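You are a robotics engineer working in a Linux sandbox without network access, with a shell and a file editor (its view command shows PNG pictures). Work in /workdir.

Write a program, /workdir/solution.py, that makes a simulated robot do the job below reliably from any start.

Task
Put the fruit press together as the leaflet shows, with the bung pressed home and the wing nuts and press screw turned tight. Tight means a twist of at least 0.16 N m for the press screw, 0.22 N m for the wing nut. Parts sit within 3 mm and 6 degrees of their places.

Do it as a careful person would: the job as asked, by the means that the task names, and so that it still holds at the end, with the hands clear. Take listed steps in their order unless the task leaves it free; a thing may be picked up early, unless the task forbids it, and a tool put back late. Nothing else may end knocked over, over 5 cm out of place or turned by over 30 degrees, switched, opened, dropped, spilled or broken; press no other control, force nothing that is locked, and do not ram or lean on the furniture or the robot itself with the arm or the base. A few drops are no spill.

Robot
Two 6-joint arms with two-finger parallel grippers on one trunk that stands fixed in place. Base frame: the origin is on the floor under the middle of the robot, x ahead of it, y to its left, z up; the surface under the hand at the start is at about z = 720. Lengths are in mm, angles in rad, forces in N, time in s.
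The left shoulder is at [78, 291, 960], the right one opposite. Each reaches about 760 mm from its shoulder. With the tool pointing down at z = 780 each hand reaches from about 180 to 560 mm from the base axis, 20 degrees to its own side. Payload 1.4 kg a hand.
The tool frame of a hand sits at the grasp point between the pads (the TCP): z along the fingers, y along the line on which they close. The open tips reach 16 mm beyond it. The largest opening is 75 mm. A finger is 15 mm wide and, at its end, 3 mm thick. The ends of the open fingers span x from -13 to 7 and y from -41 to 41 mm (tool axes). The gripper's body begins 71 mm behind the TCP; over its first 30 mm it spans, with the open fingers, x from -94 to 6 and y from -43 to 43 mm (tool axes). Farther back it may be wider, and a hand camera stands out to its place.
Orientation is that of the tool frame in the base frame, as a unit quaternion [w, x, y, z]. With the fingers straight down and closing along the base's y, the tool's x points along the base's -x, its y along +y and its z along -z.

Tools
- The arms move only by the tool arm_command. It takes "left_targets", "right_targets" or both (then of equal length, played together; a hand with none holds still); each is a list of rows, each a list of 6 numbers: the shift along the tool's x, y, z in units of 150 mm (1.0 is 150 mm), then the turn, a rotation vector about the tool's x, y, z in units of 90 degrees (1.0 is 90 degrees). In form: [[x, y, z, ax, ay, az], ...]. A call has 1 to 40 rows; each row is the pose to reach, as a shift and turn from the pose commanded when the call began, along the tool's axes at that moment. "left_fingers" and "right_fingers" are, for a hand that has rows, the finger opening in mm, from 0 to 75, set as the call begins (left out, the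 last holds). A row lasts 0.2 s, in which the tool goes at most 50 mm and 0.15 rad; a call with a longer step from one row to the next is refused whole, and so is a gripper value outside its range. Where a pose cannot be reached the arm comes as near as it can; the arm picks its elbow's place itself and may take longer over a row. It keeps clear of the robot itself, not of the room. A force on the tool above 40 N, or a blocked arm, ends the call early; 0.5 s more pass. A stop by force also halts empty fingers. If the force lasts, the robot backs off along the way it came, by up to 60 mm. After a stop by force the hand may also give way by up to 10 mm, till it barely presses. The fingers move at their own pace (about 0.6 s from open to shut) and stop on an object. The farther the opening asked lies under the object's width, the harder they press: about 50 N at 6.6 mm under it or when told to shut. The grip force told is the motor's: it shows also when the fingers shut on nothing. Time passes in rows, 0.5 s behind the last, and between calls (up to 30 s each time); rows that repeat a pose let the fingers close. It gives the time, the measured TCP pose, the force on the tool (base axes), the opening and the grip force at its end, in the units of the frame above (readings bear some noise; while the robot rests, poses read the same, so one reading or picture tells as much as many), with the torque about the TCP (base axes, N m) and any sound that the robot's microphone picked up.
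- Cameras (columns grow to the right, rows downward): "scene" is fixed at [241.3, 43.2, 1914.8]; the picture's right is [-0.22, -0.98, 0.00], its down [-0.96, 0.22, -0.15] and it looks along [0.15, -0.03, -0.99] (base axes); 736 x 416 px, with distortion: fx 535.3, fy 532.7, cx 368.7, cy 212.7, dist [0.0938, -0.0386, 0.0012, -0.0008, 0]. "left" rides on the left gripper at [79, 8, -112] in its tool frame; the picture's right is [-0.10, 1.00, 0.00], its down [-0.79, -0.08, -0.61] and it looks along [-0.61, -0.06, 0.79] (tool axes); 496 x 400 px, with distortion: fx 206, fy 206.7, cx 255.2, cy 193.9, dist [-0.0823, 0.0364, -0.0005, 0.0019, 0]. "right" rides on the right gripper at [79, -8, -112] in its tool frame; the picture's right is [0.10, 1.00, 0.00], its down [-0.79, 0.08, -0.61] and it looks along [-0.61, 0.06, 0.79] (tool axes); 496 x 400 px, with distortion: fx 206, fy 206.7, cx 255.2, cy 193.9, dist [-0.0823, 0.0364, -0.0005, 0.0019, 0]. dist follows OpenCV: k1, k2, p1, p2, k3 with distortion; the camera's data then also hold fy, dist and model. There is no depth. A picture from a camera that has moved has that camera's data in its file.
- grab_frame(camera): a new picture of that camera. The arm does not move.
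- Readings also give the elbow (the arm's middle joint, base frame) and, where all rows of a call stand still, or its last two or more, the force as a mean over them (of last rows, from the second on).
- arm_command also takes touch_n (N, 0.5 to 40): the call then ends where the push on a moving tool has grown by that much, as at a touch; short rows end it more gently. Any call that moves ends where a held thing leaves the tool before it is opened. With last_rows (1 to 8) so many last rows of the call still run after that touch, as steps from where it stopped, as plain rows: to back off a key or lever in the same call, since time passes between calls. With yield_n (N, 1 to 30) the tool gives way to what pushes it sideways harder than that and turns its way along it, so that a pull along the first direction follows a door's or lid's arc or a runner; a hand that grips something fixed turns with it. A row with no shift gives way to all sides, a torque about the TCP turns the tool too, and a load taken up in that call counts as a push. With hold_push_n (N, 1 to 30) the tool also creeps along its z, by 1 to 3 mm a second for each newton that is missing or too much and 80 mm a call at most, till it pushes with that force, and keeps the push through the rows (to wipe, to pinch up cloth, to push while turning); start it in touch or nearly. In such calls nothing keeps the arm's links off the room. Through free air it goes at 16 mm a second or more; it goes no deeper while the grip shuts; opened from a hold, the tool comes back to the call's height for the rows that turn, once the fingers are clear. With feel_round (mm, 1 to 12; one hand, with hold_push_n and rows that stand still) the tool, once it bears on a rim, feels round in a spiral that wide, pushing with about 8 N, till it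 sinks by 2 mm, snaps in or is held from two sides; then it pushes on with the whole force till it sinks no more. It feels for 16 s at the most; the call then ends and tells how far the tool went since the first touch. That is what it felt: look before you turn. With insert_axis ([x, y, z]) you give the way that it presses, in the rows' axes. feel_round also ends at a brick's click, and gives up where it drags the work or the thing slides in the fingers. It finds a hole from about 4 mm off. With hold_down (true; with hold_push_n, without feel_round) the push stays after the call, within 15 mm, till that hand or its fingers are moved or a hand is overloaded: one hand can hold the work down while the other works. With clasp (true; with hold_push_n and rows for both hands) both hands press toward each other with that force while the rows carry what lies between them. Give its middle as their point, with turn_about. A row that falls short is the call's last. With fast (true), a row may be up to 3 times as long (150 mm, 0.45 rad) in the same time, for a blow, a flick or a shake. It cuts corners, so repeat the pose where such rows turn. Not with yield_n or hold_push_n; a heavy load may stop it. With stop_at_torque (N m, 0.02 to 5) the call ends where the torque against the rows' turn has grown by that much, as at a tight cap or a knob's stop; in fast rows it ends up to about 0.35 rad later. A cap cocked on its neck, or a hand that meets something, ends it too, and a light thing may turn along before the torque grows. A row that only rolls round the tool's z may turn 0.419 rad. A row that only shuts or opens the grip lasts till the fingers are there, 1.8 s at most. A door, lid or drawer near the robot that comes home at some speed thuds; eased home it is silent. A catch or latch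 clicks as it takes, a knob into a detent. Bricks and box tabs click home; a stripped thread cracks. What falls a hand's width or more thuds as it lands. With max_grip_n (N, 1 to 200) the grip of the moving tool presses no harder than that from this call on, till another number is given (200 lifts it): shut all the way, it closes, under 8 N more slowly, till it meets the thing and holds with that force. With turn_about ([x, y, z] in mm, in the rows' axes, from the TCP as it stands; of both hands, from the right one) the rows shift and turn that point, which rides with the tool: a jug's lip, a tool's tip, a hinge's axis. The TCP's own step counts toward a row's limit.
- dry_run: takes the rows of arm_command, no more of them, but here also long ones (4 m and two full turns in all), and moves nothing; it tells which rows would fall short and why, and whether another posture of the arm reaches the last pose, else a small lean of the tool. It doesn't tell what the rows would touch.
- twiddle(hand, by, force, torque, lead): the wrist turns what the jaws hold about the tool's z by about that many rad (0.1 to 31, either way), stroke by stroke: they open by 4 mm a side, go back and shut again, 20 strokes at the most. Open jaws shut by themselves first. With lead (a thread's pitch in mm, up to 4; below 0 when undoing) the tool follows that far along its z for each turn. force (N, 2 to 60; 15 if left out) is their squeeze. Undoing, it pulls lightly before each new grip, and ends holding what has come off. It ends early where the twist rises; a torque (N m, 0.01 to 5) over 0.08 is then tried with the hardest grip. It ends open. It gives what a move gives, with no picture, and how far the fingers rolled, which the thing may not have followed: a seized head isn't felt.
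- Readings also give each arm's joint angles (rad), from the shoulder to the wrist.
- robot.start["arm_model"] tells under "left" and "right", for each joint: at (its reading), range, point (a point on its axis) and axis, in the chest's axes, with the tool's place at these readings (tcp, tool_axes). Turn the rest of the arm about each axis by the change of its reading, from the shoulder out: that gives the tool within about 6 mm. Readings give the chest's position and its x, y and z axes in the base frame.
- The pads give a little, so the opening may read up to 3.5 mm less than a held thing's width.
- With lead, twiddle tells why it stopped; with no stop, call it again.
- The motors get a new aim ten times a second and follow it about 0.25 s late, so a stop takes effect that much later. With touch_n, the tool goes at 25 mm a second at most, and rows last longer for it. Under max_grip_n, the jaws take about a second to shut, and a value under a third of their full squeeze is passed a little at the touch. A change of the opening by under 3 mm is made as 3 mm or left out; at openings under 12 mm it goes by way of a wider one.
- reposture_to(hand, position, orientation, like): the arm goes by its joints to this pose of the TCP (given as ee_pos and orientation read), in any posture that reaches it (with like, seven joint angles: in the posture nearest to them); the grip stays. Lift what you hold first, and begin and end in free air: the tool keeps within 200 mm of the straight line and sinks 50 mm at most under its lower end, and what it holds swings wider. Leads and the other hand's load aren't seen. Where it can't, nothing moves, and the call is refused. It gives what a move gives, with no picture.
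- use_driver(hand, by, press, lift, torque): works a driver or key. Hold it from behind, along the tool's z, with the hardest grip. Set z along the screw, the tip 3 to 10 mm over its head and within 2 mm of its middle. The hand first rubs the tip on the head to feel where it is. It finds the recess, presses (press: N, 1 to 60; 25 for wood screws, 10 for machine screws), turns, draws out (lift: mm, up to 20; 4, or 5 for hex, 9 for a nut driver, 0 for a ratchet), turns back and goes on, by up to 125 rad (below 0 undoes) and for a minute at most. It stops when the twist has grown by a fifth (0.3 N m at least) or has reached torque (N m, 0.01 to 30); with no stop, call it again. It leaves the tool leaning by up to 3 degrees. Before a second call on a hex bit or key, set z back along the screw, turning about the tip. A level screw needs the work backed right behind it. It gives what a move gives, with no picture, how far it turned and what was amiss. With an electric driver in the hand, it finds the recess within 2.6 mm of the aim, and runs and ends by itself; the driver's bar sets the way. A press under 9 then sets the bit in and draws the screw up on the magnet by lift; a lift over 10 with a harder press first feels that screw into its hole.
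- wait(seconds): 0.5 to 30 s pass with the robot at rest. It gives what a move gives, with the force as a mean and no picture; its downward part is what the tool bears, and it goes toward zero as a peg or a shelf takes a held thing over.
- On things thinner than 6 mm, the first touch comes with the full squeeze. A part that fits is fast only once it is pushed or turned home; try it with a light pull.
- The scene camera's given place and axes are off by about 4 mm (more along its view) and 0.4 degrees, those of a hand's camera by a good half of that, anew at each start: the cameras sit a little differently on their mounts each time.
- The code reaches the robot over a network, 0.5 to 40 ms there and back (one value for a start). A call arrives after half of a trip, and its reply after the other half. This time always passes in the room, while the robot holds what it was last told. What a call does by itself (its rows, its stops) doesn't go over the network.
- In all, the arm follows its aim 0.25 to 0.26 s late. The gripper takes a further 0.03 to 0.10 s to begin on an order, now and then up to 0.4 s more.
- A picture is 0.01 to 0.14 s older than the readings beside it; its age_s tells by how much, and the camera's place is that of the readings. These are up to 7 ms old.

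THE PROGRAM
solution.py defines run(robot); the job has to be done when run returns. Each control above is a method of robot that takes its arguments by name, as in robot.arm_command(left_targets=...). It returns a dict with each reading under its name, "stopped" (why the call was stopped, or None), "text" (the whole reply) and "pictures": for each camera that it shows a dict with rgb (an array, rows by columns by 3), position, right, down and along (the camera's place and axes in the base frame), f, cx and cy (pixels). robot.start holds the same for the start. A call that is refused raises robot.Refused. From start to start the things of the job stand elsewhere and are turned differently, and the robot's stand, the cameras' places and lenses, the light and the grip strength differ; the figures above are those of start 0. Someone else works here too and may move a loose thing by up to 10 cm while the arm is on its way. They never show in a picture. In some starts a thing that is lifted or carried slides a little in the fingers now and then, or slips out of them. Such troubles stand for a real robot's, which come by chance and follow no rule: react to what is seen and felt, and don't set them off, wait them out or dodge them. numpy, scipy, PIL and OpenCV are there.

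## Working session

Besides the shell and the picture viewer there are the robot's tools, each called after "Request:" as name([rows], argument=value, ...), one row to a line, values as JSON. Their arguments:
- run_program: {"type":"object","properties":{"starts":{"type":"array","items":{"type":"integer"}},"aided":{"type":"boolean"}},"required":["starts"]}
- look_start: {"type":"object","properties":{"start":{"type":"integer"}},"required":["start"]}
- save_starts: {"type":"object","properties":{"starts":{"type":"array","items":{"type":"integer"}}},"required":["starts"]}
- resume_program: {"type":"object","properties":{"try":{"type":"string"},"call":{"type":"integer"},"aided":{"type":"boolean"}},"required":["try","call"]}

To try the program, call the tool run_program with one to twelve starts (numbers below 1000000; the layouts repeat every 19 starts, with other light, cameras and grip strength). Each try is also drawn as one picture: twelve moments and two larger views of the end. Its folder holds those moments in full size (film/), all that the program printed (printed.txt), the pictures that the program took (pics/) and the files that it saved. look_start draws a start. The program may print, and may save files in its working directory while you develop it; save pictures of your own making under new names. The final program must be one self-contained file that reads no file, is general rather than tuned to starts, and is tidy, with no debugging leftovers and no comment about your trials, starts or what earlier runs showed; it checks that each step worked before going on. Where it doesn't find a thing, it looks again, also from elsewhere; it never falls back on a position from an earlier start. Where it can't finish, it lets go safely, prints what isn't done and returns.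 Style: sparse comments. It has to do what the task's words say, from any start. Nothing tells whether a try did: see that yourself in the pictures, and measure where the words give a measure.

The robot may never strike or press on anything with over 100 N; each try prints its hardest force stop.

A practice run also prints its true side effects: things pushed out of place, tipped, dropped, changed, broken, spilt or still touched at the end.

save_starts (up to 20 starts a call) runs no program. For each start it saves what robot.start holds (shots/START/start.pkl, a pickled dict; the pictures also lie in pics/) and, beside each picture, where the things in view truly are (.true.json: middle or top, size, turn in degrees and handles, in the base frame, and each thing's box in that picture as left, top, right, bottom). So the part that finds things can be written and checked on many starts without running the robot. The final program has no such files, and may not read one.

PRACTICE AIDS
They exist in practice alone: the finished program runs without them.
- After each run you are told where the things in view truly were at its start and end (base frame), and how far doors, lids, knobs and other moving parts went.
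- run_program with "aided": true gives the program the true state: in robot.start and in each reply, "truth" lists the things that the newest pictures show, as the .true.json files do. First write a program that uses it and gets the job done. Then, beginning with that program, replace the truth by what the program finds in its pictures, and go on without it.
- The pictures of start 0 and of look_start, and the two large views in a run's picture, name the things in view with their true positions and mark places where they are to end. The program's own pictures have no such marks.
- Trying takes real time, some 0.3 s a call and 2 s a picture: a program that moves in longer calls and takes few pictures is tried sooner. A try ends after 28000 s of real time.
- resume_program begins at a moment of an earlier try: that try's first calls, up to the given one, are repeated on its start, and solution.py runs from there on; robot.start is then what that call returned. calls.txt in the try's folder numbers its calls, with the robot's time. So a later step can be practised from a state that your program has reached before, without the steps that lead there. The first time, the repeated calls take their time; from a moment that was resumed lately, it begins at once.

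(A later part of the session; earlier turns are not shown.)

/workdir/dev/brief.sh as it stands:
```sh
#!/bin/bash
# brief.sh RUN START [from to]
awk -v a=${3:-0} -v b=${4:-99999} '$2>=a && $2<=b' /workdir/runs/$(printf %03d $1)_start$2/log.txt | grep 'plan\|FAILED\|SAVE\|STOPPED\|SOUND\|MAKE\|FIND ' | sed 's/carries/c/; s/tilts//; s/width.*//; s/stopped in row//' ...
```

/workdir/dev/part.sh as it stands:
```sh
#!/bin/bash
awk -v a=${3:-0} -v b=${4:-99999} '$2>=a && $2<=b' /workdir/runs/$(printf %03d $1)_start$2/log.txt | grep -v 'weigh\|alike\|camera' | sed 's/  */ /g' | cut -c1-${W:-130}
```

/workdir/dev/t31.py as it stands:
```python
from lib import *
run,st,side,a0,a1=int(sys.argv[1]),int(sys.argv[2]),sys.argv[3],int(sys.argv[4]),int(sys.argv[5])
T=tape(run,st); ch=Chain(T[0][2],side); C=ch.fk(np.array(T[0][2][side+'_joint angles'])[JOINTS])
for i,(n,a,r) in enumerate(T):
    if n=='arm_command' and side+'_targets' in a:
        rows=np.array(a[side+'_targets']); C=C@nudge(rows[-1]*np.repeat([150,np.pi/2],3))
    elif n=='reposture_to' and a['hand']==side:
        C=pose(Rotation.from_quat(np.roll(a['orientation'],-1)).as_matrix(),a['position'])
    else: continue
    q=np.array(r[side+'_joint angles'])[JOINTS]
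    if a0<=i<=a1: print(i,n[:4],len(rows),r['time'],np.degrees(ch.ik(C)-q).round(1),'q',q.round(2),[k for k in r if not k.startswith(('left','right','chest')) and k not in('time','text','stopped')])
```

Request:
run_program(starts=[5,8,12,13,14,18])

```text
start 5: the program ran to its end; ended at 954 s after 581 calls; force stops 0; side effects: cider nut is still touched; picture: runs/046_start5/film.png
truly, at the start (base frame, mm): strainer disc middle [430.0, 418.0, 730.0], turned -109.0 degrees; basket cage middle [547.0, 212.0, 756.0], turned -69.0 degrees; stave middle [496.0, -182.0, 773.0], turned 0.0 degrees; stave middle [496.0, -224.0, 773.0], turned 0.0 degrees; stave middle [496.0, -266.0, 773.0], turned 0.0 degrees; stave middle [496.0, -308.0, 773.0], turned 0.0 degrees; stave middle [540.0, -182.0, 773.0], turned 0.0 degrees; stave middle [540.0, -224.0, 773.0], turned 0.0 degrees; stave middle [540.0, -266.0, 773.0], turned 0.0 degrees; stave middle [540.0, -308.0, 773.0], turned 0.0 degrees; stave middle [584.0, -182.0, 773.0], turned 0.0 degrees; stave middle [584.0, -224.0, 773.0], turned 0.0 degrees; stave middle [584.0, -266.0, 773.0], turned 0.0 degrees; stave middle [584.0, -308.0, 773.0], turned 0.0 degrees; press ram middle [373.0, 242.0, 764.0], turned 11.0 degrees; cross beam middle [382.0, 51.0, 733.0], turned -112.0 degrees
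truly, at the end (base frame, mm): basket cage middle [495.0, 10.0, 782.0], turned -90.0 degrees; stave middle [480.0, -45.0, 795.0], turned -105.0 degrees; stave middle [509.0, 64.0, 795.0], turned -105.0 degrees; stave middle [441.0, 24.0, 795.0], turned -15.0 degrees; stave middle [480.0, 64.0, 795.0], turned 105.0 degrees; stave middle [549.0, -5.0, 795.0], turned -15.0 degrees; stave middle [509.0, -45.0, 795.0], turned -75.0 degrees; stave middle [534.0, -30.0, 795.0], turned -45.0 degrees; stave middle [455.0, 49.0, 795.0], turned -45.0 degrees; stave middle [534.0, 49.0, 795.0], turned 45.0 degrees; stave middle [455.0, -30.0, 795.0], turned 45.0 degrees; stave middle [549.0, 25.0, 795.0], turned 15.0 degrees; stave middle [441.0, -5.0, 795.0], turned 15.0 degrees; press ram middle [495.0, 10.0, 810.0], turned 9.0 degrees; cross beam middle [382.0, 51.0, 733.0], turned -112.0 degrees; wing nut middle [643.0, -38.0, 728.0], turned -91.0 degrees
Stopped, as the way is out of reach. Not done: cross beam, wing nuts, press screw.
While clearing off, the way is out of reach.
While clearing off, the way is out of reach.
While clearing off, the way is out of reach.

start 8: the program ran to its end; ended at 2704 s after 1567 calls; force stops 0; side effects: none; picture: runs/046_start8/film.png
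truly, at the start (base frame, mm): strainer disc middle [352.0, 483.0, 730.0], turned 44.0 degrees; basket cage middle [506.0, 410.0, 756.0], turned -90.0 degrees; stave middle [496.0, -82.0, 773.0], turned 0.0 degrees; stave middle [496.0, -124.0, 773.0], turned 0.0 degrees; stave middle [496.0, -166.0, 773.0], turned 0.0 degrees; stave middle [496.0, -208.0, 773.0], turned 0.0 degrees; stave middle [540.0, -82.0, 773.0], turned 0.0 degrees; stave middle [540.0, -124.0, 773.0], turned 0.0 degrees; stave middle [540.0, -166.0, 773.0], turned 0.0 degrees; stave middle [540.0, -208.0, 773.0], turned 0.0 degrees; stave middle [584.0, -82.0, 773.0], turned 0.0 degrees; stave middle [584.0, -124.0, 773.0], turned 0.0 degrees; stave middle [584.0, -166.0, 773.0], turned 0.0 degrees; stave middle [584.0, -208.0, 773.0], turned 0.0 degrees; press ram middle [350.0, 304.0, 764.0], turned 17.0 degrees; cross beam middle [337.0, 115.0, 733.0], turned -87.0 degrees
truly, at the end (base frame, mm): basket cage middle [495.0, 110.0, 782.0], turned -90.0 degrees; stave middle [535.0, 150.0, 795.0], turned 45.0 degrees; stave middle [481.0, 56.0, 795.0], turned -105.0 degrees; stave middle [549.0, 96.0, 795.0], turned -15.0 degrees; stave middle [441.0, 125.0, 795.0], turned -15.0 degrees; stave middle [549.0, 125.0, 795.0], turned 15.0 degrees; stave middle [510.0, 164.0, 795.0], turned 75.0 degrees; stave middle [480.0, 164.0, 795.0], turned 105.0 degrees; stave middle [509.0, 56.0, 795.0], turned -75.0 degrees; stave middle [455.0, 70.0, 795.0], turned 45.0 degrees; stave middle [441.0, 96.0, 795.0], turned 15.0 degrees; stave middle [535.0, 71.0, 795.0], turned -45.0 degrees; stave middle [456.0, 149.0, 795.0], turned -46.0 degrees; press ram middle [497.0, 109.0, 810.0], turned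 18.0 degrees; cross beam middle [495.0, 110.0, 887.0], turned -90.0 degrees; wing nut middle [495.0, 210.0, 900.0], turned -4.0 degrees
The press is put together.

start 12: the program ran to its end; ended at 2294 s after 1421 calls; force stops 0; side effects: none; picture: runs/046_start12/film.png
truly, at the start (base frame, mm): strainer disc middle [381.0, 402.0, 730.0], turned -38.0 degrees; basket cage middle [547.0, 223.0, 756.0], turned -113.0 degrees; stave middle [496.0, -182.0, 773.0], turned 0.0 degrees; stave middle [496.0, -224.0, 773.0], turned 0.0 degrees; stave middle [496.0, -266.0, 773.0], turned 0.0 degrees; stave middle [496.0, -308.0, 773.0], turned 0.0 degrees; stave middle [540.0, -182.0, 773.0], turned 0.0 degrees; stave middle [540.0, -224.0, 773.0], turned 0.0 degrees; stave middle [540.0, -266.0, 773.0], turned 0.0 degrees; stave middle [540.0, -308.0, 773.0], turned 0.0 degrees; stave middle [584.0, -182.0, 773.0], turned 0.0 degrees; stave middle [584.0, -224.0, 773.0], turned 0.0 degrees; stave middle [584.0, -266.0, 773.0], turned 0.0 degrees; stave middle [584.0, -308.0, 773.0], turned 0.0 degrees; press ram middle [371.0, 226.0, 764.0], turned 84.0 degrees; cross beam middle [388.0, 15.0, 733.0], turned -83.0 degrees
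truly, at the end (base frame, mm): strainer disc middle [495.0, 10.0, 756.0], turned -37.0 degrees; basket cage middle [495.0, 10.0, 782.0], turned -90.0 degrees; stave middle [481.0, -44.0, 795.0], turned -105.0 degrees; stave middle [510.0, 64.0, 795.0], turned -105.0 degrees; stave middle [441.0, 25.0, 795.0], turned -15.0 degrees; stave middle [481.0, 64.0, 795.0], turned -75.0 degrees; stave middle [549.0, -5.0, 795.0], turned -15.0 degrees; stave middle [509.0, -45.0, 795.0], turned -76.0 degrees; stave middle [534.0, -30.0, 795.0], turned -46.0 degrees; stave middle [455.0, 50.0, 795.0], turned -45.0 degrees; stave middle [535.0, 50.0, 795.0], turned 45.0 degrees; stave middle [455.0, -30.0, 795.0], turned 45.0 degrees; stave middle [549.0, 24.0, 795.0], turned 15.0 degrees; stave middle [441.0, -4.0, 795.0], turned 15.0 degrees; press ram middle [496.0, 9.0, 810.0], turned 82.0 degrees; cross beam middle [495.0, 9.0, 887.0], turned -90.0 degrees
The press is put together.

start 13: the program ran to its end; ended at 85 s after 38 calls; force stops 0; side effects: cider bung is still touched; picture: runs/046_start13/film.png
truly, at the start (base frame, mm): strainer disc middle [314.0, 374.0, 730.0], turned 41.0 degrees; basket cage middle [517.0, 433.0, 756.0], turned 154.0 degrees; stave middle [496.0, -82.0, 773.0], turned 0.0 degrees; stave middle [496.0, -124.0, 773.0], turned 0.0 degrees; stave middle [496.0, -166.0, 773.0], turned 0.0 degrees; stave middle [496.0, -208.0, 773.0], turned 0.0 degrees; stave middle [540.0, -82.0, 773.0], turned 0.0 degrees; stave middle [540.0, -124.0, 773.0], turned 0.0 degrees; stave middle [540.0, -166.0, 773.0], turned 0.0 degrees; stave middle [540.0, -208.0, 773.0], turned 0.0 degrees; stave middle [584.0, -82.0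, 773.0], turned 0.0 degrees; stave middle [584.0, -124.0, 773.0], turned 0.0 degrees; stave middle [584.0, -166.0, 773.0], turned 0.0 degrees; stave middle [584.0, -208.0, 773.0], turned 0.0 degrees; press ram middle [570.0, 225.0, 764.0], turned 26.0 degrees; cross beam middle [395.0, 77.0, 733.0], turned 94.0 degrees
truly, at the end (base frame, mm): strainer disc middle [314.0, 374.0, 730.0], turned 41.0 degrees; basket cage middle [517.0, 433.0, 756.0], turned 154.0 degrees; stave middle [496.0, -82.0, 773.0], turned 0.0 degrees; stave middle [496.0, -124.0, 773.0], turned 0.0 degrees; stave middle [496.0, -166.0, 773.0], turned 0.0 degrees; stave middle [496.0, -208.0, 773.0], turned 0.0 degrees; stave middle [540.0, -82.0, 773.0], turned 0.0 degrees; stave middle [540.0, -124.0, 773.0], turned 0.0 degrees; stave middle [540.0, -166.0, 773.0], turned 0.0 degrees; stave middle [540.0, -208.0, 773.0], turned 0.0 degrees; stave middle [584.0, -82.0, 773.0], turned 0.0 degrees; stave middle [584.0, -124.0, 773.0], turned 0.0 degrees; stave middle [584.0, -166.0, 773.0], turned 0.0 degrees; stave middle [584.0, -208.0, 773.0], turned 0.0 degrees; press ram middle [570.0, 225.0, 764.0], turned 26.0 degrees; cross beam middle [395.0, 77.0, 733.0], turned 94.0 degrees
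Stopped, as the way is out of reach. Not done: bung, strainer disc, basket cage, staves, press ram, cross beam, wing nuts, press screw.
While clearing off, the way is out of reach.
While clearing off, the way is out of reach.
While clearing off, the way is out of reach.

start 14: the program ran to its end; ended at 2299 s after 1415 calls; force stops 0; side effects: none; picture: runs/046_start14/film.png
truly, at the start (base frame, mm): strainer disc middle [366.0, 333.0, 730.0], turned -3.0 degrees; basket cage middle [528.0, 259.0, 756.0], turned -114.0 degrees; stave middle [496.0, -182.0, 773.0], turned 0.0 degrees; stave middle [496.0, -224.0, 773.0], turned 0.0 degrees; stave middle [496.0, -266.0, 773.0], turned 0.0 degrees; stave middle [496.0, -308.0, 773.0], turned 0.0 degrees; stave middle [540.0, -182.0, 773.0], turned 0.0 degrees; stave middle [540.0, -224.0, 773.0], turned 0.0 degrees; stave middle [540.0, -266.0, 773.0], turned 0.0 degrees; stave middle [540.0, -308.0, 773.0], turned 0.0 degrees; stave middle [584.0, -182.0, 773.0], turned 0.0 degrees; stave middle [584.0, -224.0, 773.0], turned 0.0 degrees; stave middle [584.0, -266.0, 773.0], turned 0.0 degrees; stave middle [584.0, -308.0, 773.0], turned 0.0 degrees; press ram middle [334.0, 142.0, 764.0], turned -78.0 degrees; cross beam middle [375.0, -59.0, 733.0], turned -78.0 degrees
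truly, at the end (base frame, mm): strainer disc middle [496.0, 10.0, 756.0], turned -7.0 degrees; basket cage middle [495.0, 10.0, 782.0], turned -90.0 degrees; stave middle [509.0, 64.0, 795.0], turned -105.0 degrees; stave middle [480.0, -44.0, 795.0], turned -105.0 degrees; stave middle [456.0, 50.0, 795.0], turned -45.0 degrees; stave middle [535.0, -29.0, 795.0], turned -45.0 degrees; stave middle [549.0, -5.0, 795.0], turned -15.0 degrees; stave middle [441.0, 25.0, 795.0], turned -15.0 degrees; stave middle [481.0, 64.0, 795.0], turned -75.0 degrees; stave middle [509.0, -44.0, 795.0], turned -75.0 degrees; stave middle [534.0, 50.0, 795.0], turned 45.0 degrees; stave middle [455.0, -29.0, 795.0], turned 45.0 degrees; stave middle [549.0, 25.0, 795.0], turned 15.0 degrees; stave middle [441.0, -4.0, 795.0], turned 15.0 degrees; press ram middle [496.0, 10.0, 810.0], turned -66.0 degrees; cross beam middle [496.0, 11.0, 887.0], turned 90.0 degrees
The press is put together.

start 18: the program ran to its end; ended at 94 s after 36 calls; force stops 0; side effects: none; picture: runs/046_start18/film.png
truly, at the start (base frame, mm): strainer disc middle [319.0, 338.0, 730.0], turned -144.0 degrees; basket cage middle [515.0, 285.0, 756.0], turned -147.0 degrees; stave middle [496.0, -232.0, 773.0], turned 0.0 degrees; stave middle [496.0, -274.0, 773.0], turned 0.0 degrees; stave middle [496.0, -316.0, 773.0], turned 0.0 degrees; stave middle [496.0, -358.0, 773.0], turned 0.0 degrees; stave middle [540.0, -232.0, 773.0], turned 0.0 degrees; stave middle [540.0, -274.0, 773.0], turned 0.0 degrees; stave middle [540.0, -316.0, 773.0], turned 0.0 degrees; stave middle [540.0, -358.0, 773.0], turned 0.0 degrees; stave middle [584.0, -232.0, 773.0], turned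 0.0 degrees; stave middle [584.0, -274.0, 773.0], turned 0.0 degrees; stave middle [584.0, -316.0, 773.0], turned 0.0 degrees; stave middle [584.0, -358.0, 773.0], turned 0.0 degrees; press ram middle [341.0, 142.0, 764.0], turned -6.0 degrees; cross beam middle [367.0, -157.0, 733.0], turned 87.0 degrees
truly, at the end (base frame, mm): strainer disc middle [319.0, 338.0, 730.0], turned -144.0 degrees; basket cage middle [515.0, 285.0, 756.0], turned -147.0 degrees; stave middle [496.0, -232.0, 773.0], turned 0.0 degrees; stave middle [496.0, -274.0, 773.0], turned 0.0 degrees; stave middle [496.0, -316.0, 773.0], turned 0.0 degrees; stave middle [496.0, -358.0, 773.0], turned 0.0 degrees; stave middle [540.0, -232.0, 773.0], turned 0.0 degrees; stave middle [540.0, -274.0, 773.0], turned 0.0 degrees; stave middle [540.0, -316.0, 773.0], turned 0.0 degrees; stave middle [540.0, -358.0, 773.0], turned 0.0 degrees; stave middle [584.0, -232.0, 773.0], turned 0.0 degrees; stave middle [584.0, -274.0, 773.0], turned 0.0 degrees; stave middle [584.0, -316.0, 773.0], turned 0.0 degrees; stave middle [587.0, -358.0, 773.0], turned 0.0 degrees; press ram middle [341.0, 142.0, 764.0], turned -6.0 degrees; cross beam middle [367.0, -157.0, 733.0], turned 87.0 degrees
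Stopped, as the arm was stopped. Not done: bung, strainer disc, basket cage, staves, press ram, cross beam, wing nuts, press screw.
While clearing off, the way is out of reach.
While clearing off, the way is out of reach.
While clearing off, the way is out of reach.
```

```bash
cd /workdir; for s in 5 8 12 13 14 18; do echo == $s; dev/brief.sh 46 $s | grep "FAILED\|MAKE\|STOPPED" | cut -c1-100 | head -14; done
```

```text
== 5
581/120 954 FAILED the way is out of reach
581/120 954 FAILED the way is out of reach
581/120 954 FAILED the way is out of reach
581/120 954 FAILED the way is out of reach
581/120 954 FAILED the way is out of reach
581/120 954 FAILED the way is out of reach
581/120 954 FAILED the way is out of reach
581/120 954 FAILED the way is out of reach
581/120 954 FAILED the way is out of reach
581/120 954 FAILED the way is out of reach
== 8
580/121 1013 STOPPED  4 (right hand): the held thing left the tool; the commanded pose is now the me
582/121 1015 FAILED the arm was stopped
637/131 1119 STOPPED  1 (left hand): the held thing left the tool; the commanded pose is now the mea
639/131 1121 FAILED the arm was stopped
656/134 1155 FAILED the wing nut lies otherwise
777/151 1376 FAILED the wing nut doesn't go in
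1027/179 1830 FAILED the wing nut doesn't go in
1082/186 1943 FAILED the wing nut doesn't go in
1494/234 2574 FAILED the press screw doesn't go in
== 12
619/130 1003 FAILED the wing nut lies otherwise
676/142 1101 STOPPED  3 (right hand): the held thing left the tool; the commanded pose is now the me
678/142 1102 FAILED the arm was stopped
730/153 1198 FAILED the wing nut is not where it was
== 13
38/13 85 FAILED the way is out of reach
38/13 85 FAILED the way is out of reach
38/13 85 FAILED the way is out of reach
38/13 85 FAILED the way is out of reach
38/13 85 FAILED the way is out of reach
38/13 85 FAILED the way is out of reach
38/13 85 FAILED the way is out of reach
38/13 85 FAILED the way is out of reach
38/13 85 FAILED the way is out of reach
38/13 85 FAILED the way is out of reach
== 14
574/120 913 FAILED the wing nut was missed
580/122 930 FAILED the wing nut is not where it was
596/126 955 STOPPED  12 (right hand): the held thing left the tool; the commanded pose is now the me
598/126 956 FAILED the arm was stopped
625/132 1008 MAKE WAY cross beam[369.9 -56.7 720.3 yaw 101.8 slant 0.0]
== 18
34/14 92 STOPPED  16 (right hand): the arm was blocked; the commanded pose is now the measured one [
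```

```bash
cd /workdir; dev/part.sh 46 5 925 955 | head -16; dev/part.sh 46 13 38 86 | head -14; dev/part.sh 46 18 38 95 | head -14; cd dev; python3 t31.py 46 5 right 574 582 | cut -c1-130; python3 t31.py 46 5 left 574 582 | cut -c1-130; python3 t31.py 46 13 right 26 40 | cut -c1-130;python3 t31.py 46 13 left 26 40 | cut -c1-130; python3 t31.py 46 18 right 26 40 | cut -c1-200
```

```text
564/117 925 ram at [-0.74 0.25 -0. ] [ 0.06 -0.09 0.04] 0.52 51
566/118 927 PLACED press ram[492.6 10.3 766.0 yaw 0.0 slant 0.7] [-0.16 -0.04 0.12 -0.53 -0.43 0. ] 0.74 56
566/118 927 PLACED press ram[492.6 10.4 780.5 yaw 0.0 slant 0.3] [-0.18 0.07 14.65 -0.26 0.03 0. ] 0.30 58
567/118 929 SAVE 15 press ram
567/118 929 plan wing nut 3.64 carries 1 right tilts (hd 45 tilt 40) (hd 45 tilt 40) width 34.58 to [370.5 -169.4 728.4 yaw -86.8 
570/119 941 spot wing nut[652.9 -30.5 728.5 yaw -86.8 slant 89.9] 0.57 83 0.78
572/120 943 spot wing nut[655.6 -26.4 728.6 yaw -82.9 slant 89.9] 0.49 77 0.35
578/120 951 at grasp [-0.18 -0.17 0.3 ]
579/120 952 on table [0.81 0.1 3.72] 1.93
581/120 954 gap 30.80 34.58 [-2.42 -0.75 1.79]
581/120 954 FAILED the way is out of reach
581/120 954 FAILED the way is out of reach
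581/120 954 FAILED the way is out of reach
581/120 954 FAILED the way is out of reach
581/120 954 FAILED the way is out of reach
581/120 954 FAILED the way is out of reach
25/11 40 try base[506.2 105.6 720.0 yaw 0.0 slant 0.0] 0.51
25/11 40 try base[265.2 355.0 720.0 yaw 15.7 slant 0.0] 0.17
25/11 40 try base[777.5 345.4 720.0 yaw 14.7 slant 0.0] 0.18
25/11 40 try base[355.5 410.2 720.0 yaw -64.8 slant 0.0] 0.21
25/11 40 try base[352.2 330.6 720.0 yaw -14.8 slant 0.0] 0.22
25/11 40 try rack[550.0 -150.6 720.2 yaw -0.7 slant 0.0] 0.83
25/11 40 try basket cage[530.8 429.7 720.0 yaw 153.6 slant 0.0] 0.56
25/11 40 try basket cage[344.9 146.1 720.0 yaw 28.9 slant 0.0] 0.15
25/11 40 try basket cage[335.1 32.1 720.0 yaw -131.4 slant 0.0] 0.15
25/11 40 try basket cage[448.2 27.2 720.0 yaw 60.1 slant 0.0] 0.16
25/11 40 try basket cage[459.8 128.9 720.0 yaw 142.7 slant 0.0] 0.14
25/11 40 try cross beam[406.8 73.6 720.0 yaw 93.9 slant 0.0] 0.84
25/11 40 try press ram[583.9 221.0 720.0 yaw 0.9 slant 0.0] 0.67
25/11 40 try strainer disc[328.0 373.1 720.1 yaw 5.2 slant 0.0] 0.84
25/11 38 try base[491.4 -34.3 719.8 yaw -177.8 slant 0.0] 0.41
25/11 38 try base[265.5 331.5 720.0 yaw -171.9 slant 0.0] 0.21
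25/11 38 try base[344.7 311.1 720.0 yaw 176.7 slant 0.0] 0.23
25/11 38 try base[793.8 -0.3 720.0 yaw 34.9 slant 0.0] 0.19
25/11 38 try base[729.3 48.0 720.0 yaw -18.5 slant 0.0] 0.27
25/11 38 try rack[535.9 -288.0 719.9 yaw 0.0 slant 0.0] 0.90
25/11 38 try basket cage[511.8 290.0 720.0 yaw 32.5 slant 0.0] 0.62
25/11 38 try cross beam[363.1 -150.5 719.9 yaw 86.7 slant 0.0] 0.88
25/11 38 try press ram[338.7 147.9 720.0 yaw 3.6 slant 0.0] 0.87
25/11 38 try strainer disc[316.5 343.2 720.0 yaw -0.0 slant 0.0] 0.80
25/11 38 try block[386.1 -362.3 720.0 yaw -0.3 slant 0.0] 0.82
25/11 38 align left 0.59 [[ 0.56 0.66 0.57 0.73 0. 0.39] [ 80. 311. 144. 59. 0. 33. ]]
25/11 38 align left 0.66 [[ 0.75 0.6 0.84 0. 0. 0.66] [ 79. 157. 118. 0. 0. 35. ]]
25/11 38 align left 0.65 [[ 0.72 0.58 0.81 0.65 0.82 0. ] [ 57. 249. 124. 96. 95. 0. ]]
574 arm_ 3 945.5 [-0.1  1.  -1.1  0.4  0.8 -0.1] q [ 0.39  1.27  0.76  0.4   1.3  -0.43] []
575 arm_ 3 946.6 [-0.1  2.  -0.8  0.6  0.4 -0.1] q [ 0.4   1.28  0.76  0.4   1.3  -0.43] []
576 arm_ 6 948.3 [-0.1  1.7 -1.4  0.4 -0.7 -0.4] q [ 0.39  1.34  0.74  0.36  1.29 -0.44] []
577 arm_ 3 949.4 [ 0.   1.  -1.8  2.2 -0.3  0.5] q [ 0.39  1.34  0.73  0.37  1.29 -0.43] []
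578 arm_ 3 950.6 [-0.   0.6 -1.6  1.4 -0.1 -0.6] q [ 0.4   1.34  0.73  0.38  1.29 -0.44] []
579 arm_ 3 951.8 [-0.1  2.   1.2 -0.7 -0.4 -0.5] q [ 0.39  1.35  0.72  0.38  1.29 -0.44] []
580 arm_ 1 953.3 [-0.1  1.9  1.3 -0.3 -0.5 -0.5] q [ 0.39  1.35  0.72  0.38  1.29 -0.44] []
581 arm_ 2 954.2 [-0.   0.  -0.2  0.4  0.   0. ] q [ 0.39  1.35  0.72  0.38  1.29 -0.44] []
26 arm_ 19 71.2 [ 0.3  1.5 -1.1 -1.2 -0.9  0.4] q [ 0.1   1.1   0.69  0.74  1.12 -0.  ] []
28 arm_ 8 73.6 [-0.3  1.5 -1.2 -1.  -0.7 -0.5] q [ 0.08  1.26  0.75  0.53  1.08 -0.06] []
30 arm_ 3 75.0 [-0.2  1.9 -1.8  1.2 -0.7 -0.2] q [ 0.08  1.28  0.72  0.56  1.07 -0.09] []
31 arm_ 3 76.2 [-0.   0.7 -0.4 -0.5  0.6  0.6] q [ 0.08  1.28  0.71  0.54  1.08 -0.07] []
32 arm_ 3 77.3 [-0.1  0.4 -0.7  1.1  0.2  0.4] q [ 0.09  1.28  0.71  0.56  1.08 -0.07] []
33 arm_ 3 78.5 [-0.  -0.4 -0.5 -0.2 -0.8  0.2] q [ 0.09  1.29  0.74  0.54  1.07 -0.07] []
34 arm_ 5 80.0 [ 0.5  1.7 -1.6 -1.   0.7 -0.3] q [ 0.09  1.33  0.72  0.51  1.08 -0.08] []
35 arm_ 3 81.2 [ 0.1  0.6 -0.6 -0.8 -0.9  0.6] q [ 0.09  1.33  0.72  0.5   1.08 -0.08] []
36 arm_ 3 82.3 [ 0.4  1.8  0.8 -0.2  0.6  0.4] q [ 0.09  1.34  0.72  0.5   1.08 -0.07] []
37 arm_ 1 83.8 [0.4 1.8 0.4 0.3 0.4 0.2] q [ 0.09  1.34  0.72  0.49  1.08 -0.07] []
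38 arm_ 2 84.9 [ 0.   0.3 -0.2  0.   0.   0.1] q [ 0.09  1.33  0.72  0.49  1.08 -0.07] []
26 arm_ 19 71.2 [ 0.   2.4 -2.3  1.3 -0.7  0.4] q [ 0.16  1.11  0.61  0.86  1.47 -0.13] []
28 arm_ 18 76.1 [-0.4 -0.7  0.6  1.   0.6 -0.8] q [-0.85  0.09  1.6   1.38  1.52 -0.67] []
34 arm_ 16 92.3 [-0.   1.  -4.3  0.7 -0.6  0.7] q [-0.16  1.14  0.64  0.87  1.49 -0.1 ] ['stops so far', 'stopped in row 16 (right hand)']
36 repo 16 94.1 [ 0.  -0.6  0.4  0.1 -0.1  0.1] q [-0.16  1.15  0.63  0.87  1.49 -0.11] ['stops so far']
```

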